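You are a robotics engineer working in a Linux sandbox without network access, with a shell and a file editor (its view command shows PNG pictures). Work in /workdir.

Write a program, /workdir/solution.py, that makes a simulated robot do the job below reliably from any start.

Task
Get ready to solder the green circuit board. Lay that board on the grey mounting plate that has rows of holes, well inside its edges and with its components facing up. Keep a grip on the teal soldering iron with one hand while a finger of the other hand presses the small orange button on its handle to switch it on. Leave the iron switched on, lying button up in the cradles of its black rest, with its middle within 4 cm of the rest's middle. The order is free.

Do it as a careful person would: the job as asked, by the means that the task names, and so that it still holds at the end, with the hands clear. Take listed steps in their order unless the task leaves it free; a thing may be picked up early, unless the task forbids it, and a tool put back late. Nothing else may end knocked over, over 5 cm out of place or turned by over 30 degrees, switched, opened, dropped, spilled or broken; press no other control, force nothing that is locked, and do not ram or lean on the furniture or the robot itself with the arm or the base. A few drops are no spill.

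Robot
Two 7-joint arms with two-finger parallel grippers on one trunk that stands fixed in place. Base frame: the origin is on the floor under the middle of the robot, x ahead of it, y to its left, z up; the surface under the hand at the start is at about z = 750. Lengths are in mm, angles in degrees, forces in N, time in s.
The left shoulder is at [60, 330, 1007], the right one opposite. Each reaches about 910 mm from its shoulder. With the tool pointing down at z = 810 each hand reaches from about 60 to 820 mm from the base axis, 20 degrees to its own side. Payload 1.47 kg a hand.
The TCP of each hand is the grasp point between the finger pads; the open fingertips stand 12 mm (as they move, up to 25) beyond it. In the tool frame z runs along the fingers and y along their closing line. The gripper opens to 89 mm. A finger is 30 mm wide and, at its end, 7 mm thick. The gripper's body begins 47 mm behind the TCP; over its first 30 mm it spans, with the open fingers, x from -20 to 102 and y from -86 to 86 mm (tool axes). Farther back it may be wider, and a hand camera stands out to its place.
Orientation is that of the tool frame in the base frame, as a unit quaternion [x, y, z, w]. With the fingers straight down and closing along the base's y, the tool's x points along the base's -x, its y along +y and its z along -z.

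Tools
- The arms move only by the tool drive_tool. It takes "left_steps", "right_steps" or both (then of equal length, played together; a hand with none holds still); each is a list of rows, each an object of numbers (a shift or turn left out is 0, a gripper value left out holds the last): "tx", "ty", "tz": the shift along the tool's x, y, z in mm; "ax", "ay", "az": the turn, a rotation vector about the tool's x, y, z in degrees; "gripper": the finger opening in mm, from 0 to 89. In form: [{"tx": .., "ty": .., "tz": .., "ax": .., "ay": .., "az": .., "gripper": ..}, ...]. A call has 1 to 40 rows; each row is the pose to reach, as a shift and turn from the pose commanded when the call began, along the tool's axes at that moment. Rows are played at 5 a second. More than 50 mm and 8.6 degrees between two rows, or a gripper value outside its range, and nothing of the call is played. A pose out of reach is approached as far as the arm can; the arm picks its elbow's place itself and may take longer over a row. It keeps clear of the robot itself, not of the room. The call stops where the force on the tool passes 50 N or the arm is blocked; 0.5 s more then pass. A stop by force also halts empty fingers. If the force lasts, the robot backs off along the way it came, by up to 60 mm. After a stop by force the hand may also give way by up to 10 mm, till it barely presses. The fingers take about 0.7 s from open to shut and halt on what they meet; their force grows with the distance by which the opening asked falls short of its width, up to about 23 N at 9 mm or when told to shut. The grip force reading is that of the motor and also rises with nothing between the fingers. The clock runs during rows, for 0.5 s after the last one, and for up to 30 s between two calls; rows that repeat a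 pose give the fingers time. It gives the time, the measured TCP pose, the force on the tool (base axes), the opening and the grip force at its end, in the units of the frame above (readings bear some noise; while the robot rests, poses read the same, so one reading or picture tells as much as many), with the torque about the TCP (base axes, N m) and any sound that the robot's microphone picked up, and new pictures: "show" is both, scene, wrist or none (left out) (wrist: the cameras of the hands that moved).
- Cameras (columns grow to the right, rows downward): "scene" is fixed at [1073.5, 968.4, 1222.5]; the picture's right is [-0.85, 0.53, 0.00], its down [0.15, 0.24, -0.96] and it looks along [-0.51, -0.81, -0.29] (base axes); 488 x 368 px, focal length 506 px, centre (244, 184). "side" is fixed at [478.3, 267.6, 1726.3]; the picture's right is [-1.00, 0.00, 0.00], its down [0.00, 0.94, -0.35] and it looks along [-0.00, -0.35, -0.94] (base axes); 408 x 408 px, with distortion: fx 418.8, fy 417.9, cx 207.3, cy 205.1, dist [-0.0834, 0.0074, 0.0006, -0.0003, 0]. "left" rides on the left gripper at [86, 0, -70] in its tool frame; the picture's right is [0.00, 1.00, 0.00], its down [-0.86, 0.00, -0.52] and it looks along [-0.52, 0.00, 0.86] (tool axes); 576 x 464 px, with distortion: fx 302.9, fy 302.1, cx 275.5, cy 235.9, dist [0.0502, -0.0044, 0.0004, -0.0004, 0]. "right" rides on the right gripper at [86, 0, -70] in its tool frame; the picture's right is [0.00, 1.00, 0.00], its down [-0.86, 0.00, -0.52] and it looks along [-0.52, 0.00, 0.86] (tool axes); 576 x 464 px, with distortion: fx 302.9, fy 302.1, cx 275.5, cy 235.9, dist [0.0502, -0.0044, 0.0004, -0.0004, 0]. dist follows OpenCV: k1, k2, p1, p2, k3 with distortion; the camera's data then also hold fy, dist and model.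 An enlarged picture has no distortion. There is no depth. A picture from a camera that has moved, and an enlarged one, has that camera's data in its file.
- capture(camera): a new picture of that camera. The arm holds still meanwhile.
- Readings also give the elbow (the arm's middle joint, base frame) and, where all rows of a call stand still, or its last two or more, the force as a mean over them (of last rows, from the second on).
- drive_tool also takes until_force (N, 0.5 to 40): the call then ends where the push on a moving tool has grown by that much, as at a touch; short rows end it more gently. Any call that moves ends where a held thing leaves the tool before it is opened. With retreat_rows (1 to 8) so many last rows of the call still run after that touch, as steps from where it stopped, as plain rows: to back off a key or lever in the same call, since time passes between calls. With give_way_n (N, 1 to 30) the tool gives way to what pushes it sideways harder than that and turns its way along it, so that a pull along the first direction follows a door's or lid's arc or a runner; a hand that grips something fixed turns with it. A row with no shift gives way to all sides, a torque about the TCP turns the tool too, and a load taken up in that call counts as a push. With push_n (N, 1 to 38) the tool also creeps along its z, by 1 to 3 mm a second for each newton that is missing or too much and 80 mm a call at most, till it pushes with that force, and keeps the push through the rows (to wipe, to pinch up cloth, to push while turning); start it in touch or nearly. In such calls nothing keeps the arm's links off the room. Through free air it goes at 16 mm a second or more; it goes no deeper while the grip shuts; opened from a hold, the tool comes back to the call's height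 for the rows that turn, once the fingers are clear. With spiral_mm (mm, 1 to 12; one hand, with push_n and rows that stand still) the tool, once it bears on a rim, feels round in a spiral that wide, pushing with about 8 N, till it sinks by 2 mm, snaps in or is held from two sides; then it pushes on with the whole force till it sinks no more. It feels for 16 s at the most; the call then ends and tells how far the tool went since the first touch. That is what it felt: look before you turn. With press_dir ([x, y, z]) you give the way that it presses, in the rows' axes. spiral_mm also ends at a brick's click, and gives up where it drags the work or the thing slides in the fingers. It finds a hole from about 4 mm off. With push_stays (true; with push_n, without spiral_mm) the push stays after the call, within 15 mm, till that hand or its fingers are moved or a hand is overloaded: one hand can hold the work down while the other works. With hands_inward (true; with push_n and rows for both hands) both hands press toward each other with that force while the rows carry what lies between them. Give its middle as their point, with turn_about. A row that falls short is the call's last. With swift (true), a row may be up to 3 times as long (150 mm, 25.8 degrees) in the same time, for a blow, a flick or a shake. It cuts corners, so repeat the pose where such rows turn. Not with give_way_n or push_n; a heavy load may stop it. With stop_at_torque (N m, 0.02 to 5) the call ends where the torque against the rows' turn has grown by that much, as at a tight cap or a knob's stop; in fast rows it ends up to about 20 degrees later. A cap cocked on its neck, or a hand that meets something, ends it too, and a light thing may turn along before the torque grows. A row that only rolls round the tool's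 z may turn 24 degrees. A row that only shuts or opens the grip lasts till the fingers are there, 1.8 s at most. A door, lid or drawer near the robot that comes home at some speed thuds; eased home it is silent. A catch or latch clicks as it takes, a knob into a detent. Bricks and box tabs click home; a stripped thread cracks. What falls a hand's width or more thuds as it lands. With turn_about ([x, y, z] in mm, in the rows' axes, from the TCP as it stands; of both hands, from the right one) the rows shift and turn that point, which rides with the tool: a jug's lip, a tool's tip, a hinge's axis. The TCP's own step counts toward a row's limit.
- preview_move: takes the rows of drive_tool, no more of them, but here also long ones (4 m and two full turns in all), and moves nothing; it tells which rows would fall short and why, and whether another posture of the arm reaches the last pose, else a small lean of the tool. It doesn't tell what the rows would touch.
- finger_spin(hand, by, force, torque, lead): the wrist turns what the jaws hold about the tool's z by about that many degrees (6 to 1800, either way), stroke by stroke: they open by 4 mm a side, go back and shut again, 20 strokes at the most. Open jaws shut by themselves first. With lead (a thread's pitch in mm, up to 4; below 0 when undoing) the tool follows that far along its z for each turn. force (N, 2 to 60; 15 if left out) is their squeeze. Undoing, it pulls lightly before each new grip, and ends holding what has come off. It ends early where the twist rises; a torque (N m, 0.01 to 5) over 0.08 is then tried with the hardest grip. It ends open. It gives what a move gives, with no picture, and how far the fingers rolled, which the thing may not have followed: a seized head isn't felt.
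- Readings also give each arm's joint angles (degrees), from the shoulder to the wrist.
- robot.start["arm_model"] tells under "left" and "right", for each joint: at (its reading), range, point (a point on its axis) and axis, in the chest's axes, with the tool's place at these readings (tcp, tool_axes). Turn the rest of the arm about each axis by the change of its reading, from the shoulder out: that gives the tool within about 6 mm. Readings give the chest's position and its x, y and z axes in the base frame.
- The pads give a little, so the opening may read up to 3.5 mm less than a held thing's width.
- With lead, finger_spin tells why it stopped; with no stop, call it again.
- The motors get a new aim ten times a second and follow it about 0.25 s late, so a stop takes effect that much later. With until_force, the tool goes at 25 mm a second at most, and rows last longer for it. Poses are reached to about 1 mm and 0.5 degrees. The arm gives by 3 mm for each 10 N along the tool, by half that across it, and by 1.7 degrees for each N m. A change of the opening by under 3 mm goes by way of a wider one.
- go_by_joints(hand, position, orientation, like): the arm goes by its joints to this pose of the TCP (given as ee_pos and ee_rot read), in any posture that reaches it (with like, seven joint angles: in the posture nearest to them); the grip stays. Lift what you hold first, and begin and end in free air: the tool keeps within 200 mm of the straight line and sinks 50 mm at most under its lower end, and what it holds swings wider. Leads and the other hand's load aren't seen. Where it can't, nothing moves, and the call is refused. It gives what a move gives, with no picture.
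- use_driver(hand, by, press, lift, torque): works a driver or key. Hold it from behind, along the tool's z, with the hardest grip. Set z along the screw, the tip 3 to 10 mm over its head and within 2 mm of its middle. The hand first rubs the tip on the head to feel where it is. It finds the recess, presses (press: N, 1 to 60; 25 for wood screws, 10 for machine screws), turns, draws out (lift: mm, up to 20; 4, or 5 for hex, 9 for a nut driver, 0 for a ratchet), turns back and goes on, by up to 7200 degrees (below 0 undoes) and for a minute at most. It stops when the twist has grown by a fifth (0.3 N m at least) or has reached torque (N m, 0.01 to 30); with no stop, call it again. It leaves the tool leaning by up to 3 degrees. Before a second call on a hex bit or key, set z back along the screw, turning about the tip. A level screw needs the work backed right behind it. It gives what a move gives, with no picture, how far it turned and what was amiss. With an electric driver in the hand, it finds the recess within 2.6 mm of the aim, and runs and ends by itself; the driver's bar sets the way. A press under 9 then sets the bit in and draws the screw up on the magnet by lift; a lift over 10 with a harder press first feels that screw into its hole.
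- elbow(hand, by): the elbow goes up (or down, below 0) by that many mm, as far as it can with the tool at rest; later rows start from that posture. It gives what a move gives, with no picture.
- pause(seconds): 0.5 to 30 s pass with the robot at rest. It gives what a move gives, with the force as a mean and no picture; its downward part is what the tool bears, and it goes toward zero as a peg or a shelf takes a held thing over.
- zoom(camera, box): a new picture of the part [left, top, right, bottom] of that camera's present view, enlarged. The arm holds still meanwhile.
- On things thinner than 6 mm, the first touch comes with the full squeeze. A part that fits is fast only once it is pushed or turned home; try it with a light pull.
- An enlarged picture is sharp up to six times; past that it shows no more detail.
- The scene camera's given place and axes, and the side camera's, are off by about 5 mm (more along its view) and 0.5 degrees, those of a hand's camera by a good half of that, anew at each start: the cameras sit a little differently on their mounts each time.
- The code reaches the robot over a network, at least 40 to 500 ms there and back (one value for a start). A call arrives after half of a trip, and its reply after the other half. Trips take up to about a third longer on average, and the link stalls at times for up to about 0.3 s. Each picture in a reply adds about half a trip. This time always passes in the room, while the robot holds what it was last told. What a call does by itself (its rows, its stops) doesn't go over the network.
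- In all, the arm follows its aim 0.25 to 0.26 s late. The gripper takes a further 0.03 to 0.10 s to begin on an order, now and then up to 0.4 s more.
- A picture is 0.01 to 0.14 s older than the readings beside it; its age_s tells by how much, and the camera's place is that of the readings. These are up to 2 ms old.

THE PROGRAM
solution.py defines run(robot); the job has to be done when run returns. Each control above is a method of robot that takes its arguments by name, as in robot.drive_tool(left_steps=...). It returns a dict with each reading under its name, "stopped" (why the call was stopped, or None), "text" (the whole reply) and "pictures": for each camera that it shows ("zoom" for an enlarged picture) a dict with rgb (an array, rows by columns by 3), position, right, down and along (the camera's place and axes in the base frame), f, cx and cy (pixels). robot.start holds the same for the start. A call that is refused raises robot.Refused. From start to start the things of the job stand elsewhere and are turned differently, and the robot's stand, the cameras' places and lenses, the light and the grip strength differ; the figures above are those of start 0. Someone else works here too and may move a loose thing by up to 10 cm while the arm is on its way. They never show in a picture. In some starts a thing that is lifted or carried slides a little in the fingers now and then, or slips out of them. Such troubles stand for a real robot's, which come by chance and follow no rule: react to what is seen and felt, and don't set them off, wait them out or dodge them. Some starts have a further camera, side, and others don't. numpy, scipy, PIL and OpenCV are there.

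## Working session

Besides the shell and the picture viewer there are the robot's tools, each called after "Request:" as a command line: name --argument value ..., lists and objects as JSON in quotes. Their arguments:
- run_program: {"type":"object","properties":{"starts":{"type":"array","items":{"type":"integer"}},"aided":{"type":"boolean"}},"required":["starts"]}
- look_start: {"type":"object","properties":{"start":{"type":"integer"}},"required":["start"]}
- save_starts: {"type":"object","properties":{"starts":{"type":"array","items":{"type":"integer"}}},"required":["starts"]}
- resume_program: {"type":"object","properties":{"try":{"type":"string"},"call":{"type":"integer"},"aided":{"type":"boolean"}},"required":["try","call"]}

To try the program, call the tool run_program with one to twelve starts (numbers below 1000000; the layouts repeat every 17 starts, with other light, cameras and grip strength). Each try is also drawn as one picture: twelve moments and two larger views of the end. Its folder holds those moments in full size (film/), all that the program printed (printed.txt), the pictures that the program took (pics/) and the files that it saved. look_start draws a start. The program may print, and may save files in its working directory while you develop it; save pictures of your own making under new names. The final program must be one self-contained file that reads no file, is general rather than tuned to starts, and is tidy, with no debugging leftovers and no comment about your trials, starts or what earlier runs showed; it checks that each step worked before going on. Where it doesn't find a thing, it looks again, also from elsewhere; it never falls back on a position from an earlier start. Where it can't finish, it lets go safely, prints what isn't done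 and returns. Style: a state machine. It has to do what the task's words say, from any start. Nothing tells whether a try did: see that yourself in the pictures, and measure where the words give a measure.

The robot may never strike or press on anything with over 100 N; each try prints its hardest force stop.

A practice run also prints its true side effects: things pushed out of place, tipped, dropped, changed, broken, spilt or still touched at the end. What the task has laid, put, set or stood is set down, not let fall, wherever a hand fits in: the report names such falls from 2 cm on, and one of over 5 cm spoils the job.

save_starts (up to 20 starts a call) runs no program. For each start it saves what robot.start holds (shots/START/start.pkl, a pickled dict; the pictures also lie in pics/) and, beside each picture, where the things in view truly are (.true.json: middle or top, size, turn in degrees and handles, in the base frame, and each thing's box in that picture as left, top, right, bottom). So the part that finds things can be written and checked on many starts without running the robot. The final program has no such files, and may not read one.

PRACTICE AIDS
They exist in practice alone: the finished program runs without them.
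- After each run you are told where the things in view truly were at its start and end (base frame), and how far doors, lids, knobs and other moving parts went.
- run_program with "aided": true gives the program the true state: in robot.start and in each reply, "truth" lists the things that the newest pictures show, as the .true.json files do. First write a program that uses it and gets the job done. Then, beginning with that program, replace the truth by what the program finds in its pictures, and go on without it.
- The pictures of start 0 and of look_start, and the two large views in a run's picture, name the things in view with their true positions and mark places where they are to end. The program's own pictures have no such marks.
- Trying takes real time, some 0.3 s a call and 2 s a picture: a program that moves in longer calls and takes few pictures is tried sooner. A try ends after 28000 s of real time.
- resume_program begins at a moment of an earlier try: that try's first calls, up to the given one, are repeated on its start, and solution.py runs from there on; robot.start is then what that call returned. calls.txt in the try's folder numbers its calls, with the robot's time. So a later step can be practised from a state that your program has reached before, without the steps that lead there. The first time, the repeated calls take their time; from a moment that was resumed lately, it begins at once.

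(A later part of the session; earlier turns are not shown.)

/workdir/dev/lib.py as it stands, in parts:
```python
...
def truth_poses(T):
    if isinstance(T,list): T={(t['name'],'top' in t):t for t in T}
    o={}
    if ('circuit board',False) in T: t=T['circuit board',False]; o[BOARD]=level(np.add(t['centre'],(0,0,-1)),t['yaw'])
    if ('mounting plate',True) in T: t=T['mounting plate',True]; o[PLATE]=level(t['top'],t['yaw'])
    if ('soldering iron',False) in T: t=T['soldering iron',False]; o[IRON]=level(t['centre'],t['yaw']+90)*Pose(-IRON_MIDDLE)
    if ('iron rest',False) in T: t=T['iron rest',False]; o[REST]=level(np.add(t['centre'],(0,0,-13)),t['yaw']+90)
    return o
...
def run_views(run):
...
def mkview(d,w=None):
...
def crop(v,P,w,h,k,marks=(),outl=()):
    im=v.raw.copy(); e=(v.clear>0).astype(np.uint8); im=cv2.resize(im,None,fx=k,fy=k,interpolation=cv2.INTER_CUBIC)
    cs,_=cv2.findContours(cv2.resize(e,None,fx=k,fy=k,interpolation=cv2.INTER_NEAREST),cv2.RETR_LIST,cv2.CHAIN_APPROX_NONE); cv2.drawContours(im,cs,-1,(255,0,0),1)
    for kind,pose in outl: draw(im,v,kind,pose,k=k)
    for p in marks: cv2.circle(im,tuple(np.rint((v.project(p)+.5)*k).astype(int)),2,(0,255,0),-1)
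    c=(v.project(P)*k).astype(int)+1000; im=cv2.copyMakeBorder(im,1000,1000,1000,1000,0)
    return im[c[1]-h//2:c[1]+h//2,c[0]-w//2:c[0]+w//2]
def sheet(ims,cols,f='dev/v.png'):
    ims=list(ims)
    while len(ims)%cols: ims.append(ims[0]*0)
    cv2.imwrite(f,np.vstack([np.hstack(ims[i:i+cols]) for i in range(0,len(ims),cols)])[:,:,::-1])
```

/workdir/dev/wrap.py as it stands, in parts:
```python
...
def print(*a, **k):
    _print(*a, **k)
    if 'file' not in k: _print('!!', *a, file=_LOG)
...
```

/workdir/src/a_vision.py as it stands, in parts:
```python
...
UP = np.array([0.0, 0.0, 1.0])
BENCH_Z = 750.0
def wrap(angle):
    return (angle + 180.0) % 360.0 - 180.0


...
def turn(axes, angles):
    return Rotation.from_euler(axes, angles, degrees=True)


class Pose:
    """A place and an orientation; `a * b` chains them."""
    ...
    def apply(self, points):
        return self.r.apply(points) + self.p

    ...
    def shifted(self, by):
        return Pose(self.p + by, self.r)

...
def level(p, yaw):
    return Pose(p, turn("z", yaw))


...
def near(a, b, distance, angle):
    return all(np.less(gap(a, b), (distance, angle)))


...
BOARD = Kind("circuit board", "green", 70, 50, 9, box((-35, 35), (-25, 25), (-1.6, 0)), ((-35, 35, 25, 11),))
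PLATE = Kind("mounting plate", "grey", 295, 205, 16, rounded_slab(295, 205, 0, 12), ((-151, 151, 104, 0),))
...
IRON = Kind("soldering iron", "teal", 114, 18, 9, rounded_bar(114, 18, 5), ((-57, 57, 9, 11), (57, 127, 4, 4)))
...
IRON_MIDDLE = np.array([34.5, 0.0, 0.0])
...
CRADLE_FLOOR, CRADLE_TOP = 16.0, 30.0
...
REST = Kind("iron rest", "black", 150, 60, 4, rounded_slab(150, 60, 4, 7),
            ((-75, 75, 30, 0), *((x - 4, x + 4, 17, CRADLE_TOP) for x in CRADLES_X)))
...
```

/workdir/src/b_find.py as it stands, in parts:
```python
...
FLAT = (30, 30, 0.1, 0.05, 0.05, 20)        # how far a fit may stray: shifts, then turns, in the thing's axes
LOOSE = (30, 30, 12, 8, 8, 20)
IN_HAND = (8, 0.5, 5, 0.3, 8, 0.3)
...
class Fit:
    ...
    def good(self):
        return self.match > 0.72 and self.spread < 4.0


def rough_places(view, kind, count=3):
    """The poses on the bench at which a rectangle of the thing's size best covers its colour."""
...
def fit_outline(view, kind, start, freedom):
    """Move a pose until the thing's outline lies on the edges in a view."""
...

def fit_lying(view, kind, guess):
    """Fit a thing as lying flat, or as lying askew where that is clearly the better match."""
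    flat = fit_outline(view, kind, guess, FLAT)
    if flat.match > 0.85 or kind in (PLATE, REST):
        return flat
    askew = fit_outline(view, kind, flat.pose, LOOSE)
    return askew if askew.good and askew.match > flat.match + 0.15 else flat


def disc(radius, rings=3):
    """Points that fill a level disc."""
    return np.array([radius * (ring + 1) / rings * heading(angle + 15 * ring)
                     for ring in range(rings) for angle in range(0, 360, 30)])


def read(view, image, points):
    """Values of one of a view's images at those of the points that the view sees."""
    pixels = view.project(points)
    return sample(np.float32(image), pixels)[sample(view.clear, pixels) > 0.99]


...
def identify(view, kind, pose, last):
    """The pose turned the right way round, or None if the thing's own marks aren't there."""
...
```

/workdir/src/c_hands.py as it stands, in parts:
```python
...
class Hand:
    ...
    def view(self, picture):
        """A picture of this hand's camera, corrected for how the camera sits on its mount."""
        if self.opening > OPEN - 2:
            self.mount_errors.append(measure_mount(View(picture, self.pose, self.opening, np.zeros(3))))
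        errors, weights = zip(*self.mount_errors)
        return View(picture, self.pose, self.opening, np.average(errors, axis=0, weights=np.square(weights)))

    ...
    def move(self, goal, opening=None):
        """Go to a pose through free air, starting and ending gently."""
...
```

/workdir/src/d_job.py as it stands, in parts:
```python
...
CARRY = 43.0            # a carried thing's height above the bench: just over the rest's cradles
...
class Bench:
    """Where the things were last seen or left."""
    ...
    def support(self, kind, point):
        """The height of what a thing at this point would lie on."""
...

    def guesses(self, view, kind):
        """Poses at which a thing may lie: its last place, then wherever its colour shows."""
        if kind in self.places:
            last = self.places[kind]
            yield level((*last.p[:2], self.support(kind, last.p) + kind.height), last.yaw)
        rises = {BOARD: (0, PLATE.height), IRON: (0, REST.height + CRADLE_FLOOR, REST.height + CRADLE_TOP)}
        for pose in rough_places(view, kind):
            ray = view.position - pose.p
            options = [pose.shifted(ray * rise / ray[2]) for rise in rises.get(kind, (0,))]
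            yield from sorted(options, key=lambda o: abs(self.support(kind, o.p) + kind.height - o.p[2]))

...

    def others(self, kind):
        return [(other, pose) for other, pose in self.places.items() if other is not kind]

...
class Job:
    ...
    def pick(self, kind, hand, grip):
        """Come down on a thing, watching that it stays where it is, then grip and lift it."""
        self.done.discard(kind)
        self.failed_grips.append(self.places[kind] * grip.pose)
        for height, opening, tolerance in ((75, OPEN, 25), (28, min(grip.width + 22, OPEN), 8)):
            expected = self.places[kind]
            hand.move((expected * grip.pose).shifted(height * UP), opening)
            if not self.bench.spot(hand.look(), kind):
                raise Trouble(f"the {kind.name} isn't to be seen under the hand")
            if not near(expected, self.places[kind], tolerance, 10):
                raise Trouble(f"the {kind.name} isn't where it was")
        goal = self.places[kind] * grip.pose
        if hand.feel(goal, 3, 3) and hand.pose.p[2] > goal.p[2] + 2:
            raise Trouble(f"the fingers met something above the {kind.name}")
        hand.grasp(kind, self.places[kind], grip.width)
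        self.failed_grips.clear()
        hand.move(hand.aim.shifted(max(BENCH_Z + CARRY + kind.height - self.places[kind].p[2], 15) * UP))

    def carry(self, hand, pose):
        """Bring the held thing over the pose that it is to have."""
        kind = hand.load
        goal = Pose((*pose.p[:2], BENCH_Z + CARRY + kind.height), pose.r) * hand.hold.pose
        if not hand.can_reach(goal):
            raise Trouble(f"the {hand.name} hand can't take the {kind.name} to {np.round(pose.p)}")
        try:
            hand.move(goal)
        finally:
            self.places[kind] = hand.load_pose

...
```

```bash
cd /workdir && python3 - <<'E'
s=open('src/b_find.py').read()
s=s.replace("LOOSE = (30, 30, 12, 8, 8, 20)","LOOSE = (30, 30, 15, 20, 15, 20)")
s=s.replace("self.spread < 4.0","self.spread < 6.0")
old=s[s.index('def fit_lying'):s.index('def disc')]
new='''def fit_askew(view, kind, start):
    """Fit a thing that may lie at any slant; the match is marked down for that freedom."""
    fit = fit_outline(view, kind, fit_outline(view, kind, start, LOOSE).pose, LOOSE)
    if kind is IRON:    # the outline hardly tells how the handle is rolled
        fit.pose = Pose(fit.pose.p, turn("ZY", fit.pose.r.as_euler("ZYX", degrees=True)[:2]))
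    return replace(fit, match=fit.match - 0.08)


'''
open('src/b_find.py','w').write(s.replace(old,new))
s=open('src/d_job.py').read()
old=s[s.index('    def guesses'):s.index('    def others')]
new='''    def overhang(self, kind, pose):
        """How far a thing at this pose is from lying on what is there."""
        return abs(pose.p[2] - kind.height - self.support(kind, pose.p))

    def guesses(self, view, kind):
        """Poses at which a thing may lie: its last place, then wherever its colour shows."""
        if kind in self.places:
            last = self.places[kind]
            yield level((*last.p[:2], self.support(kind, last.p) + kind.height), last.yaw)
        rises = {BOARD: (0, PLATE.height), IRON: (0, REST.height + CRADLE_FLOOR, REST.height + CRADLE_TOP)}
        for pose in rough_places(view, kind):
            ray = view.position - pose.p
            options = [pose.shifted(ray * rise / ray[2]) for rise in rises.get(kind, (0,))]
            yield from sorted(options, key=lambda option: self.overhang(kind, option))

    def fits(self, view, kind):
        """Fits of a thing's outline in a view, the likeliest first."""
        for guess in self.guesses(view, kind):
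            flat = fit_outline(view, kind, guess, FLAT)
            if self.overhang(kind, flat.pose) < 2:
                yield flat
            if kind in (BOARD, IRON) and flat.match > 0.15:
                yield fit_askew(view, kind, flat.pose)

    def spot(self, view, kind):
        """Find a thing in a view and note its place; tells whether it was found."""
        best = None
        for fit in self.fits(view, kind):
            if fit.good and (best is None or fit.match > best.match):
                pose = identify(view, kind, fit.pose, self.places.get(kind))
                best = best if pose is None else replace(fit, pose=pose)
            if best and best.match > 0.88:
                break
        if best:
            self.places[kind] = best.pose
        return best is not None

'''
s=s.replace(old,new)
s=s.replace('''            if not near(expected, self.places[kind], tolerance, 10):
''','''            shift = self.places[kind].p - expected.p
            if np.linalg.norm(shift[:2]) > tolerance or abs(wrap(self.places[kind].yaw - expected.yaw)) > 10:
''')
s=s.replace('''        hand.move(hand.aim.shifted(max(BENCH_Z + CARRY + kind.height - self.places[kind].p[2], 15) * UP))
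''','''        self.carry(hand, level(self.places[kind].p, self.places[kind].yaw))
''')
s=s.replace('"""Bring the held thing over the pose that it is to have."""','"""Bring the held thing over a pose, at carrying height."""')
open('src/d_job.py','w').write(s)
E
cat > dev/t10.py <<'E'
exec(open('dev/lib.py').read())
ims=[]; cnt={}
for run in sys.argv[1:]:
    D=run_views(run); last={}
    for n,d in D.items():
        tr={t['name']:t for t in d['truth'] or [] if 'centre' in t}
        for t in d['truth'] or []:
            if 'centre' in t or t['name']=='mounting plate': last[t['name'],'top' in t]=t
        for kind in (IRON,BOARD):
            t=tr.get(kind.name)
            if not t or d.get('load_pose') or t['centre'][1]<-500: continue
            tilt=t.get('tilt',0)
            if min(tilt%90,-tilt%90)<4: continue
            key=(run,tuple(t['centre'])); cnt[key]=cnt.get(key,0)+1
            if cnt[key]>4: continue
            v=mkview(d); B=Bench(); T=truth_poses(last)
            for k in (PLATE,REST):
                if k in T: B.places[k]=T[k]
            ok=B.spot(v,kind)
            if not ok: print(run,n,kind.name,'not found',tilt); ims.append(crop(v,t['centre'],400,400,1.5)); continue
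            p=B.places[kind]; c=p.apply(IRON_MIDDLE if kind is IRON else (0,0,1))
            print(run,n,kind.name,'tilt',tilt,'err',(c-t['centre']).round(1),p.r.as_euler('ZYX',degrees=True).round(0),t.get('foot_top_z'))
            if kind is IRON: ims.append(crop(v,p.p,400,400,1.5,[],[(kind,p)]))
sheet(ims[:12],4)
E
python3 dev/t10.py 016_start16 016_start3 016_start11
```

```text
016_start16 17 circuit board not found 22
016_start16 20 circuit board tilt 22 err [ 0.2 -0.8  0.5] [124.   0. -22.] [749.0, 787.0]
016_start16 22 circuit board tilt 22 err [ 0.5 -0.9  0.8] [124.   0. -22.] [749.0, 787.0]
016_start16 32 circuit board tilt 15 err [ 1.8 -0.6  1.4] [155.  16.  -1.] [750.0, 788.0]
016_start16 35 circuit board tilt 15 err [ 1.1  0.7 -0.2] [154.  14.  -2.] [750.0, 788.0]
016_start16 37 circuit board not found 15
016_start16 246 soldering iron tilt 45 err [ 1.2 -0.5 -0.9] [4. 7. 0.] [762.0, 804.0]
016_start16 249 soldering iron tilt 45 err [ 0.5 -0.5  0.5] [4. 7. 0.] [762.0, 804.0]
016_start16 252 soldering iron tilt 45 err [ 0.3 -0.3  0.1] [4. 7. 0.] [762.0, 804.0]
016_start16 255 soldering iron tilt 45 err [-0.  -0.8  1.1] [4. 6. 0.] [762.0, 804.0]
016_start3 39 circuit board tilt 16 err [ 2.4 -0.4  1.2] [ 24.  -5. -15.] [749.0, 787.0]
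016_start3 42 circuit board tilt 16 err [2.2 0.9 1.9] [ 24.  -6. -15.] [749.0, 787.0]
016_start3 44 circuit board tilt 16 err [1.6 0.4 1.1] [ 24.  -6. -15.] [749.0, 787.0]
016_start3 54 circuit board tilt 13 err [ 2.6 -0.3  3. ] [133.  12.  -5.] [749.0, 787.0]
016_start3 57 circuit board tilt 13 err [1.5 1.4 0.9] [133.  12.  -5.] [749.0, 787.0]
016_start3 59 circuit board tilt 13 err [1.2 0.9 0.7] [133.  11.  -5.] [749.0, 787.0]
016_start3 157 soldering iron tilt 16 err [  0.8   0.  -10.4] [ -1. -11.   0.] [750.0, 819.0]
016_start3 160 soldering iron tilt 16 err [  2.9  -0.7 -10.1] [ -1. -10.   0.] [750.0, 819.0]
016_start3 163 soldering iron tilt 16 err [ 2.5 -0.1 -4.6] [ -1. -13.   0.] [750.0, 819.0]
016_start3 166 soldering iron tilt 16 err [  0.4   0.  -11.3] [ -1. -11.   0.] [750.0, 819.0]
016_start11 18 circuit board not found 22
016_start11 21 circuit board tilt 22 err [ 1.2 -0.9  0.5] [131.   1. -22.] [749.0, 787.0]
016_start11 23 circuit board tilt 22 err [ 0.8 -1.4  0.4] [131.   0. -22.] [749.0, 787.0]
016_start11 31 circuit board not found 22
016_start11 34 circuit board tilt 22 err [ 0.4 -1.5  0.6] [126.   1. -22.] [749.0, 787.0]
016_start11 36 circuit board tilt 22 err [ 0.1 -1.4  0.6] [126.   0. -22.] [749.0, 787.0]
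016_start11 46 circuit board tilt 17 err [1.5 0.3 1.6] [132.   4. -16.] [749.0, 787.0]
016_start11 49 circuit board tilt 17 err [ 0.6 -0.5  0.4] [132.   4. -16.] [749.0, 787.0]
016_start11 51 circuit board tilt 17 err [ 0.4 -0.8  0.9] [132.   4. -16.] [749.0, 787.0]
```

View /workdir/dev/v.png

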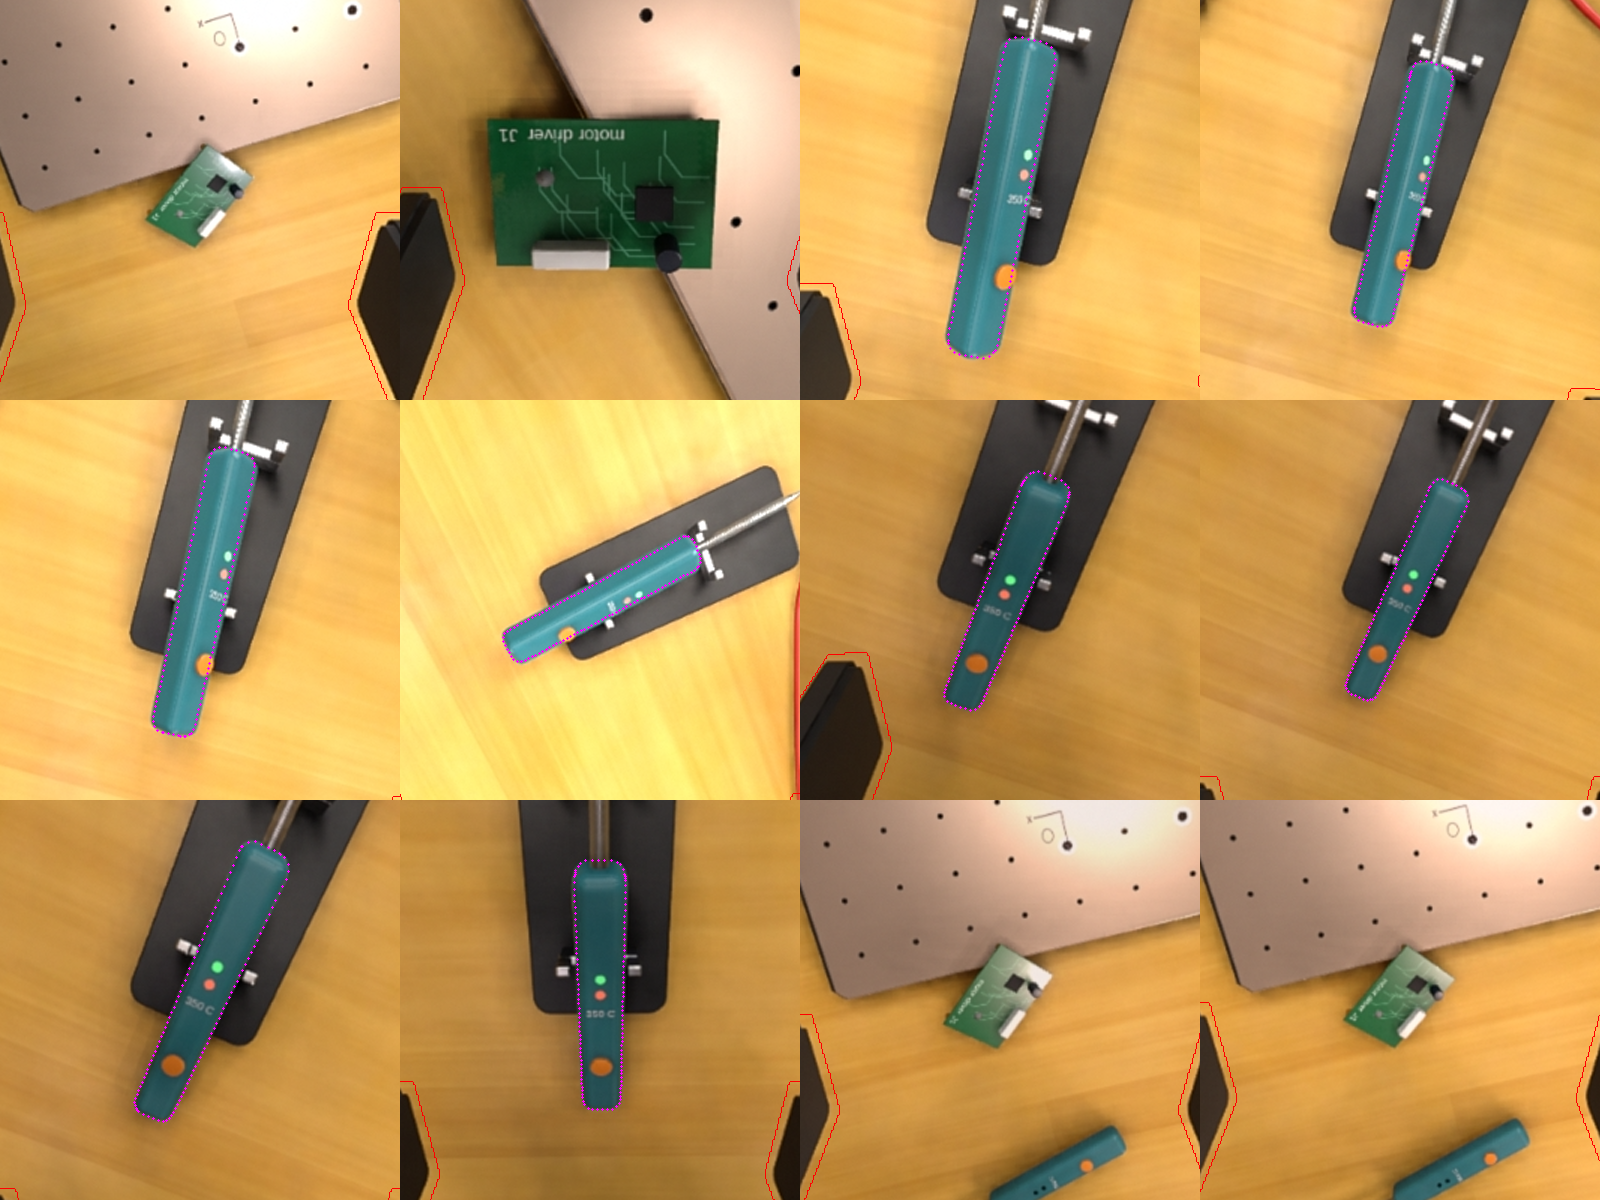

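```bash
cd /workdir && ls && ls dev src && wc -l src/*.py && cat dev/build.py && cat dev/lg.sh && cat dev/x_drop.py
```

```text
__pycache__
dev
pics
runs
shots
solution.py
src
start0
dev:
base.py
build.py
cat.py
f1.py
f2.py
f3.py
f4.py
lg.sh
lib.py
list.py
m1.py
pics.py
s0.png
s1.png
s2.png
s3.png
s4.png
s5.png
sheet.py
sheet2.py
src_v1
t1.py
t10.py
t2.py
t3.py
t4.py
t5.py
t6.py
t7.py
t8.py
t9.py
v.png
v2.png
wrap.py
x_drop.py
x_press.py
x_roll.py

src:
a_vision.py
b_find.py
c_hands.py
d_job.py
  304 src/a_vision.py
  183 src/b_find.py
  192 src/c_hands.py
  495 src/d_job.py
 1174 total
import glob,sys
s=''.join(open(f).read() for f in sorted(glob.glob('/workdir/src/*.py')))
if len(sys.argv)>1:
    s+=open('/workdir/dev/wrap.py').read()
    for f in sys.argv[2:]: s+=open(f).read()
open('/workdir/solution.py','w').write(s)
compile(s,'s','exec')
#!/bin/bash
# compact log
grep -v -E "contrast|mount |capture|button_shows" runs/$1/log.txt | sed -E 's/stopped in row ([0-9]+) \([a-z]+ hand\): the force on the tool changed by as much as was asked; the /TOUCH@\1/; s/stopped in row ([0-9]+) \([a-z]+ hand\): the held thing left.{40}/LEFT@\1/; s/ F=\[[^]]*\]//; s/ j7=[^ ]*//; s/ +/ /g' | cut -c1-${2:-150}

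VISITS=25
_rng=[None]; _left={BOARD:2, IRON:3}
_carry=Job.carry
def _c2(self, hand, pose):
    kind=hand.load
    if _rng[0] is None: _rng[0]=np.random.default_rng(int(abs(self.left.link.robot.start['left_ee_pos'][0]*1000))+SEED)
    r=_rng[0]
    target=self.places[PLATE if kind is BOARD else REST]
    if _left[kind] and np.linalg.norm((pose.p-target.p)[:2])<60 and (kind is BOARD or self.pressed):
        _left[kind]-=1
        if kind is BOARD:
            p=level(target.p+(-103+r.uniform(-35,0),r.uniform(0,120),0),pose.yaw+r.uniform(-40,40))
        else:
            p=level(pose.p+(r.uniform(-60,0),r.uniform(0,35),0),pose.yaw+r.uniform(-30,0)*r.integers(2))
        _carry(self,hand,p)
        hand.load=None; hand.drive([hand.aim]*3, 89)
        raise Trouble(f'DROP {kind.name} at {(target.inverse()*p).p} yaw {wrap(p.yaw-target.yaw):.0f}')
    _carry(self,hand,pose)
Job.carry=_c2
SEED=0
```

```bash
cd /workdir && cat src/a_vision.py src/b_find.py
```

```text
"""Lay the circuit board on its plate, switch the soldering iron on and lay it in its rest.

Lengths are in mm, angles in degrees, forces in N; places are in the robot's base frame.
"""
from collections import Counter
from contextlib import suppress
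from dataclasses import dataclass, replace
from enum import Enum, auto
from itertools import islice, product

import cv2
import numpy as np
from scipy.optimize import least_squares
from scipy.spatial.distance import cdist
from scipy.spatial.transform import Rotation

# ---------------------------------------------------------------------------- geometry

UP = np.array([0.0, 0.0, 1.0])
BENCH_Z = 750.0


def wrap(angle):
    return (angle + 180.0) % 360.0 - 180.0


def heading(yaw):
    return np.array([np.cos(np.radians(yaw)), np.sin(np.radians(yaw)), 0.0])


def bearing(vector):
    return np.degrees(np.arctan2(vector[1], vector[0]))


def turn(axes, angles):
    return Rotation.from_euler(axes, angles, degrees=True)


class Pose:
    """A place and an orientation; `a * b` chains them."""

    def __init__(self, p, r=None):
        self.p = np.array(p, float)
        self.r = Rotation.identity() if r is None else r

    def __mul__(self, other):
        return Pose(self.apply(other.p), self.r * other.r)

    def apply(self, points):
        return self.r.apply(points) + self.p

    def inverse(self):
        return Pose(-self.r.inv().apply(self.p), self.r.inv())

    def shifted(self, by):
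        return Pose(self.p + by, self.r)

    def axis(self, index):
        return self.r.as_matrix()[:, index]

    @property
    def yaw(self):
        return bearing(self.axis(0))


def level(p, yaw):
    return Pose(p, turn("z", yaw))


HALF_TURN = level((0, 0, 0), 180)


def gap(a, b):
    """The distance and the angle between two poses."""
    return np.linalg.norm(a.p - b.p), np.degrees((a.r.inv() * b.r).magnitude())


def near(a, b, distance, angle):
    return all(np.less(gap(a, b), (distance, angle)))


def hanging(yaw, lean=0.0, roll=0.0):
    """A tool that points down with its camera toward `yaw`; `lean` swings the fingers to that side."""
    return turn("z", yaw) * turn("XYX", (180, lean, roll))


def yaw_and_tilt(rotation):
    """A tool's orientation as a yaw, and a rotation vector (tool axes) that tilts it from hanging."""
    down = rotation.inv().apply(-UP)
    axis = np.cross(down, UP)
    sine = np.linalg.norm(axis)
    tilt = axis / max(sine, 1e-9) * np.arctan2(sine, down[2])
    return bearing((rotation * Rotation.from_rotvec(-tilt)).apply((1, 0, 0))), tilt


def box(xs, ys, zs):
    return np.array(list(product(xs, ys, zs)), float)


def rounded_slab(length, width, thickness, radius):
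    """Corner points of a slab with rounded corners whose top is centred on the origin."""
    x, y = length / 2 - radius, width / 2 - radius
    ring = [radius * heading(angle) for angle in range(0, 360, 30)]
    return np.array([c + r for c in box((-x, x), (-y, y), (-thickness, 0)) for r in ring])


def rounded_bar(length, side, radius):
    """Corner points of a square bar with rounded edges, centred on the origin."""
    x, y = length / 2 - radius, side / 2 - radius
    ball = box(*[(-1, -0.4, 0, 0.4, 1)] * 3)
    ball = ball[np.abs(ball).max(axis=1) == 1]
    ball *= radius / np.linalg.norm(ball, axis=1, keepdims=True)
    return np.array([c + b for c in box((-x, x), (-y, y), (-y, y)) for b in ball if (c * b >= 0).all()])


# ---------------------------------------------------------------------------- the things

@dataclass(frozen=True, eq=False)
class Kind:
    name: str
    colour: str
    length: float
    width: float
    height: float           # of the origin above what the thing lies on
    corners: np.ndarray     # of the convex part whose outline is looked for
    blocks: tuple           # the room that it takes: (least x, greatest x, half width, top) for each block

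    def contains(self, points):
        """Whether any of the points (thing's axes) lies in or under the thing."""
        x, y, z = points.T
        return any(((x > x0) & (x < x1) & (np.abs(y) < half) & (z < top)).any() for x0, x1, half, top in self.blocks)

    def footprint(self):
        """Points (thing's axes) spread over the ground that the thing covers."""
        return np.vstack([box(np.linspace(x0, x1, 12), np.linspace(-half, half, 8), (0,))
                          for x0, x1, half, _ in self.blocks])


# The board's and the plate's origins are the middles of their top faces.
BOARD = Kind("circuit board", "green", 70, 50, 9, box((-35, 35), (-25, 25), (-1.6, 0)), ((-35, 35, 25, 11),))
PLATE = Kind("mounting plate", "grey", 295, 205, 16, rounded_slab(295, 205, 0, 12), ((-151, 151, 104, 0),))
BOARD_FACE = box(range(-30, 31, 2), range(-20, 21, 2), (0,))
HOLES = box(39.3 * np.arange(-3, 4), 39.3 * np.arange(-2, 3), (0,))

# The iron's origin is the middle of its handle; x runs to the tip, z through the button's face.
IRON = Kind("soldering iron", "teal", 114, 18, 9, rounded_bar(114, 18, 5), ((-57, 57, 9, 11), (57, 127, 4, 4)))
BUTTON = np.array([-25.0, 0.0, 10.5])
LAMP = np.array([12.5, 0.0, 9.0])
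IRON_MIDDLE = np.array([34.5, 0.0, 0.0])
SHAFT = box((57, 127), (-3.5, 3.5), (-3.5, 3.5))

# The rest's origin is the middle of its base's top; x runs to the end that has no cradle.
CRADLES_X = (-44.0, 20.0)
CRADLE_FLOOR, CRADLE_TOP = 16.0, 30.0
CRADLE_EDGES = np.vstack([box(CRADLES_X, (-13, 13), (CRADLE_TOP,)), box(CRADLES_X, (-6, 0, 6), (CRADLE_FLOOR,))])
REST = Kind("iron rest", "black", 150, 60, 4, rounded_slab(150, 60, 4, 7),
            ((-75, 75, 30, 0), *((x - 4, x + 4, 17, CRADLE_TOP) for x in CRADLES_X)))


# ---------------------------------------------------------------------------- pictures

WOOD = np.array([200.0, 150.0, 65.0])


def fingertip(opening):
    """How far the fingertips stand beyond the grasp point."""
    return np.interp(opening, (0, 20, 40, 55, 70, 89), (24.6, 25.2, 24.2, 22.0, 18.8, 12.5))


def finger_parts(opening):
    """Convex pieces, in tool axes, that cover both fingers and their links."""
    inner, tip = opening / 2, fingertip(opening)
    pieces = [box((-15.5, 15.5), (inner, inner + 7), (tip, tip - 45)),
              box((-9, 9), (inner + 6, inner + 14), (tip - 7, tip - 45)),
              np.vstack([box((-19, 19), (inner + 1, inner + 19), (tip - 40, tip - 55)),
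                         box((-19, 19), (10, inner + 45), (-47, -60))])]
    return [piece * (1, side, 1) for piece in pieces for side in (-1, 1)]


def sample(image, pixels):
    """Values of an image at pixels given as an array of shape (..., 2)."""
    grid = np.asarray(pixels, np.float32)
    flat = grid.reshape(-1, grid.shape[-2] if grid.ndim > 1 else 1, 2)
    values = cv2.remap(image, flat, None, cv2.INTER_LINEAR)
    return values.reshape(grid.shape[:-1] + image.shape[2:])


class View:
    """A hand camera's picture, with its colours scaled so that the bench has a standard tone."""

    def __init__(self, picture, tool, opening, mount_error):
        self.tool, self.opening = tool, opening
        self.position = picture["position"] + tool.r.apply(mount_error)
        self.axes = np.array([picture["right"], picture["down"], picture["along"]])
        self.matrix = np.array([[picture["f"], 0, picture["cx"]],
                                [0, picture.get("fy", picture["f"]), picture["cy"]], [0, 0, 1]])
        self.distortion = np.array(picture.get("dist", np.zeros(5)), float)

        raw = cv2.GaussianBlur(picture["rgb"].astype(np.float32), (0, 0), 0.7)
        red, green, blue = cv2.split(raw)
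        wood = (green > 60) & (blue < 0.68 * green) & (red > 0.95 * green) & (red < 1.8 * green)
        tone = np.median(raw[wood], axis=0) if wood.mean() > 0.02 else WOOD
        self.rgb = raw * (WOOD / np.maximum(tone, 10)).astype(np.float32)
        red, green, blue = cv2.split(self.rgb)
        self.brightness = green / np.float32(WOOD[1])
        self.redness = np.log((red + 8) / (green + 8))
        self.blueness = np.log((blue + 8) / (green + 8))
        self.not_wood = (blue + green - 2 * red) / 500
        self.paleness = blue / 300
        self.warmth = red - green

        self.clear = np.zeros(raw.shape[:2], np.float32)
        self.clear[2:-2, 2:-2] = 1
        for part in finger_parts(opening):
            self.hide(tool.apply(part))

    def project(self, points):
        local = (np.asarray(points, float) - self.position) @ self.axes.T
        xy = np.clip(local[..., :2] / np.maximum(local[..., 2:], 1.0), -2, 2)
        x, y = xy[..., 0], xy[..., 1]
        k1, k2, p1, p2, k3 = self.distortion
        r2 = np.minimum(x * x + y * y, 3.0)
        radial = 1 + r2 * (k1 + r2 * (k2 + r2 * k3))
        bent = np.stack([x * radial + 2 * p1 * x * y + p2 * (r2 + 2 * x * x),
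                         y * radial + 2 * p2 * x * y + p1 * (r2 + 2 * y * y)], axis=-1)
        return bent * np.diag(self.matrix)[:2] + self.matrix[:2, 2]

    def hide(self, points):
        """Disregard the pixels that a convex body covers."""
        if ((points - self.position) @ self.axes[2]).min() > 5:
            mask = np.zeros(self.clear.shape, np.uint8)
            cv2.fillConvexPoly(mask, cv2.convexHull(np.rint(self.project(points)).astype(np.int32)), 1)
            self.clear[cv2.dilate(mask, np.ones((5, 5), np.uint8)) > 0] = 0

    def colour(self, name):
        """The pixels that have one of the things' colours."""
        light, red, blue = self.brightness, self.redness, self.blueness
        if name == "green":
            return (red < -0.05) & (blue < -0.12) & (light > 0.12)
        if name == "teal":
            return (red < -0.15) & (blue > -0.2) & (blue < 0.38) & (light > 0.15)
        if name == "black":
            return (light < 0.7) & (blue > -0.4) & (red > -0.45)
        return (light > 0.45) & (blue > -0.45) & (red > -0.1)


def find_edges(image, pixels, normals, reach):
    """The sharpest fall of `image` along each normal: its distance in pixels and its depth."""
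    steps = np.arange(-reach - 1.5, reach + 1.6, 0.5)
    profiles = sample(image, pixels[:, None] + normals[:, None] * steps[None, :, None])
    falls = profiles[:, :-4] - profiles[:, 4:]
    steps = steps[2:-2]
    best = np.argmax((falls * (1 - 0.3 * np.abs(steps) / reach))[:, 1:-1], axis=1) + 1
    before, peak, after = (falls[np.arange(len(best)), best + k] for k in (-1, 0, 1))
    fraction = np.clip(0.5 * (after - before) / np.maximum(2 * peak - before - after, 1e-6), -0.5, 0.5)
    return steps[best] + 0.5 * fraction, peak


def edge_normals(view, points, along, outward):
    """Pixels of points on an outline, with the unit normals that lead out of it."""
    pixels = view.project(points)
    normals = (view.project(points + 0.05 * along) - pixels)[:, ::-1] * (1, -1)
    normals /= np.maximum(np.linalg.norm(normals, axis=1, keepdims=True), 1e-9)
    side = np.sum(normals * (view.project(points + outward) - pixels), axis=1)
    return pixels, normals * np.where(side < 0, -1, 1)[:, None]


def finger_edges(opening):
    """Points on the outlines of the open fingertips, each with its line's direction and a way outward."""
    inner, tip = opening / 2 + 0.6, fingertip(opening) - 0.7
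    lines = [((14.8, inner + 2.5, tip), (14.8, inner + 5.2, tip), (0, 0, 1), 5),
             ((14.8, inner + 7.6, tip - 1.5), (14.8, inner + 7.6, tip - 10), (0, 1, 0), 8),
             ((11, inner, tip), (-10, inner, tip), (0, -1, 0), 10),
             ((-14.4, inner, tip - 5), (-14.4, inner, tip - 16), (0, -1, 0), 5)]
    rows = [np.array([point, np.subtract(end, start), outward]) * (1, side, 1)
            for start, end, outward, count in lines for point in np.linspace(start, end, count) for side in (-1, 1)]
    return np.array(rows).transpose(1, 0, 2)


def measure_mount(view):
    """How far the camera sits from where the view assumes it (tool axes), and a weight for that."""
    points, along, outward = (view.tool.r.apply(part) for part in finger_edges(view.opening))
    points = points + view.tool.p
    darkness = -np.sqrt(view.brightness + 0.02)
    normals = edge_normals(view, points, along, outward)[1]

    def seen_at(error):
        return view.project(points - np.asarray(error)[..., None, :] @ view.axes)

    errors = box(np.arange(-7, 7.1), np.arange(-7, 7.1), np.arange(-12, 12.1, 2))
    pixels = seen_at(errors)
    contrast = sample(darkness, pixels - 2 * normals) - sample(darkness, pixels + 2 * normals)
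    error = errors[np.argmax(np.clip(contrast, -0.1, 0.3).sum(axis=1))]
    for reach in (4, 2):
        pixels = seen_at(error)
        distance, depth = find_edges(darkness, pixels, normals, reach)
        edges, good = pixels + normals * distance[:, None], depth > 0.1
        if good.sum() < 20:
            return np.zeros(3), 0.0
        fit = least_squares(lambda e: np.sum((seen_at(e) - edges) * normals, axis=1)[good],
                            error, loss="cauchy", f_scale=0.5)
        error = fit.x
    share = np.sum(np.abs(fit.fun) < 1.0) / len(points)
    return view.tool.r.inv().apply(error @ view.axes), max(0.0, share - 0.6)


# ---------------------------------------------------------------------------- finding the things

FLAT = (30, 30, 0.1, 0.05, 0.05, 20)        # how far a fit may stray: shifts, then turns, in the thing's axes
LOOSE = (30, 30, 15, 20, 15, 20)
IN_HAND = (8, 0.5, 5, 0.3, 8, 0.3)
EDGE_BIAS = 0.2                             # pixels by which blur moves a dark thing's edge inward


@dataclass
class Fit:
    pose: Pose
    match: float        # share of the visible outline that lies on an edge
    spread: float       # expected error at the thing's ends

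    @property
    def good(self):
        return self.match > 0.72 and self.spread < 6.0


def rough_places(view, kind, count=3):
    """The poses on the bench at which a rectangle of the thing's size best covers its colour."""
    cell = max(3.0, kind.width / 15)
    xs, ys = np.arange(150, 1000, cell), np.arange(-700, 750, cell)
    plan = np.stack(np.meshgrid(xs, ys, [BENCH_Z + kind.height], indexing="ij"), axis=-1)[:, :, 0]
    pixels = view.project(plan)
    evidence = sample(view.clear * (2 * view.colour(kind.colour).astype(np.float32) - 1), pixels)

    reach = int(np.hypot(kind.length, kind.width) / 2 / cell) + 5
    dx, dy = np.mgrid[-reach:reach + 1, -reach:reach + 1] * cell
    best, best_yaw = np.zeros_like(evidence), np.zeros_like(evidence)
    for yaw in range(0, 180, 5):
        cos, sin = heading(yaw)[:2]
        along, across = np.abs(dx * cos + dy * sin), np.abs(dy * cos - dx * sin)
        outside = np.maximum(along - kind.length / 2, across - kind.width / 2)
        inside, ring = outside < 0, (outside > cell) & (outside < 4 * cell)
        template = (inside / inside.sum() - 0.5 * ring / ring.sum()).astype(np.float32)
        score = cv2.matchTemplate(np.pad(evidence, reach), template, cv2.TM_CCORR)
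        best_yaw[score > best] = yaw
        np.maximum(best, score, out=best)

    places = []
    while len(places) < count and best.max() > 0.4:
        index = np.unravel_index(np.argmax(best), best.shape)
        places.append(level(plan[index], best_yaw[index]))
        best[np.linalg.norm(plan - plan[index], axis=-1) < kind.length * 0.7] = -1
    return places


def outline(view, kind, pose, count=120):
    """Points (thing's axes) spread over the outline that a view sees, with their pixels and normals."""
    rays = pose.apply(kind.corners) - view.position
    shadow = rays[:, :2] / np.maximum(-rays[:, 2:], 1.0)
    loop = kind.corners[cv2.convexHull(shadow.astype(np.float32) * 1000, returnPoints=False)[:, 0]]
    sides = np.roll(loop, -1, axis=0) - loop
    lengths = np.linalg.norm(sides, axis=1)
    way = (np.arange(count) + 0.5) * lengths.sum() / count
    side = np.searchsorted(np.cumsum(lengths), way)
    along = sides[side] / lengths[side, None]
    points = loop[side] + along * (way - (np.cumsum(lengths) - lengths)[side])[:, None]
    outward = 0.02 * (points - kind.corners.mean(axis=0))
    pixels, normals = edge_normals(view, pose.apply(points), pose.r.apply(along), pose.r.apply(outward))
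    visible = (sample(view.clear, pixels - 2 * normals) > 0.99) & (sample(view.clear, pixels + 2 * normals) > 0.99)
    return points[visible], pixels[visible], normals[visible]


def edge_image(view, kind, pose):
    """An image in which the thing is brighter than what it lies on."""
    if kind is PLATE:
        return view.paleness
    if kind is BOARD and pose.p[2] > BENCH_Z + PLATE.height:
        return view.rgb[..., 0] / -400
    return view.not_wood


def fit_outline(view, kind, start, freedom):
    """Move a pose until the thing's outline lies on the edges in a view."""
    def pose_at(change):
        return start * Pose(change[:3], Rotation.from_rotvec(change[3:], degrees=True))

    def misses(change):
        return np.sum((view.project(pose_at(change).apply(points)) - edges) * normals, axis=1)

    image = edge_image(view, kind, start)
    change, prior = np.zeros(6), np.diag(1.0 / np.square(freedom))
    for reach in (14, 8, 4, 3):
        points, pixels, normals = outline(view, kind, pose_at(change))
        if len(points) < 10:
            return Fit(start, 0.0, np.inf)
        distance, depth = find_edges(image, pixels, normals, reach)
        edges, sharp = pixels + normals * (distance[:, None] + EDGE_BIAS), depth > 0.05
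        for _ in range(5):
            miss = misses(change)
            slopes = np.array([(misses(change + 0.05 * step) - miss) / 0.05 for step in np.eye(6)]).T
            weights = 0.5 * sharp / (1 + (miss * 4 / reach) ** 2) ** 2
            normal = slopes.T @ (slopes * weights[:, None]) + prior
            change = change - np.linalg.solve(normal, slopes.T @ (weights * miss) + prior @ change)
    errors = np.sqrt(np.diag(np.linalg.inv(normal)))
    spread = np.linalg.norm(np.r_[errors[:3], np.radians(errors[4:]) * kind.length / 2])
    return Fit(pose_at(change), np.mean(sharp & (np.abs(misses(change)) < 1.5)), spread)


def fit_askew(view, kind, start):
    """Fit a thing that may lie at any slant; the match is marked down for that freedom."""
    fit = fit_outline(view, kind, fit_outline(view, kind, start, LOOSE).pose, LOOSE)
    if kind is IRON:    # the outline hardly tells how the handle is rolled
        fit.pose = Pose(fit.pose.p, turn("ZY", fit.pose.r.as_euler("ZYX", degrees=True)[:2]))
    return replace(fit, match=fit.match - 0.08)


def disc(radius, rings=3):
    """Points that fill a level disc."""
    return np.array([radius * (ring + 1) / rings * heading(angle + 15 * ring)
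                     for ring in range(rings) for angle in range(0, 360, 30)])


def read(view, image, points):
    """Values of one of a view's images at those of the points that the view sees."""
    pixels = view.project(points)
    return sample(np.float32(image), pixels)[sample(view.clear, pixels) > 0.99]


def button_shows(view, iron):
    """Whether the button's place is clearly redder than the handle beside it."""
    on = read(view, view.redness, iron.apply(BUTTON + disc(2.5)))
    off = read(view, view.redness, iron.apply(box((-36, -34, -16, -14), (-2, 0, 2), (9,))))
    return len(on) >= 18 and len(off) >= 3 and np.median(on) - np.median(off) > 0.3


def lamp_shows_lit(view, iron):
    """Whether a red spot glows on the handle at or near the power lamp's place."""
    warmth = read(view, view.warmth, iron.apply(LAMP + box(np.arange(-9, 9.1, 0.5), np.arange(-3, 3.1, 0.5), (0,))))
    return len(warmth) > 100 and np.sum(warmth > max(np.median(warmth), 0) + 28) >= 12


def components_show(view, board):
    """Whether something stands out from the board's green."""
    green = read(view, view.colour("green"), board.apply(BOARD_FACE))
    return len(green) > 0 and green.mean() < 0.97


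def shaft_contrast(view, iron):
    """How much the shaft's place differs in colour from the ground on both sides of it."""
    lines = [read(view, view.rgb, iron.apply(box(range(63, 90, 2), (y,), (0,)))) for y in (0, -9, 9)]
    if min(map(len, lines)) < 5:
        return 0.0
    shaft, *sides = (np.median(line, axis=0) for line in lines)
    return min(np.linalg.norm(shaft - side) for side in sides) / 255


def cradle_contrast(view, rest):
    """How much the bright edges of the cradles stand out at the places where they should be."""
    detail = view.paleness - cv2.morphologyEx(view.paleness, cv2.MORPH_OPEN, np.ones((15, 15), np.uint8))
    values = read(view, cv2.dilate(detail, np.ones((3, 3), np.uint8)), rest.apply(CRADLE_EDGES))
    return np.sum(np.minimum(values, 0.25)) / len(CRADLE_EDGES)


def hole_share(view, plate):
    """The share of the places in the plate's grid near which there is a dark dot."""
    darker = cv2.morphologyEx(view.brightness, cv2.MORPH_BLACKHAT, np.ones((9, 9), np.uint8))
    patches = [read(view, darker, plate.apply(hole + disc(10, 6))) for hole in HOLES]
    return np.mean([patch.max() > 0.1 for patch in patches if len(patch) > 60] or [0.0])


def identify(view, kind, pose, last):
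    """The pose turned the right way round, or None if the thing's own marks aren't there."""
    ways = [pose, pose * HALF_TURN]
    if last is not None:
        ways.sort(key=lambda way: gap(way, last)[1])
    if kind is PLATE:
        return ways[0] if hole_share(view, pose) > 0.5 else None
    if kind is BOARD:
        green = read(view, view.colour("green"), pose.apply(BOARD_FACE))
        return ways[0] if len(green) and green.mean() > 0.25 else None
    if kind is REST and last is not None and near(ways[0], last, 120, 45):
        return ways[0]
    with_button = [way for way in ways if kind is IRON and button_shows(view, way)]
    if len(with_button) == 1:
        return with_button[0]
    contrast = shaft_contrast if kind is IRON else cradle_contrast
    best = max(ways, key=lambda way: contrast(view, way))
    return best if contrast(view, best) > 0.12 else None
```

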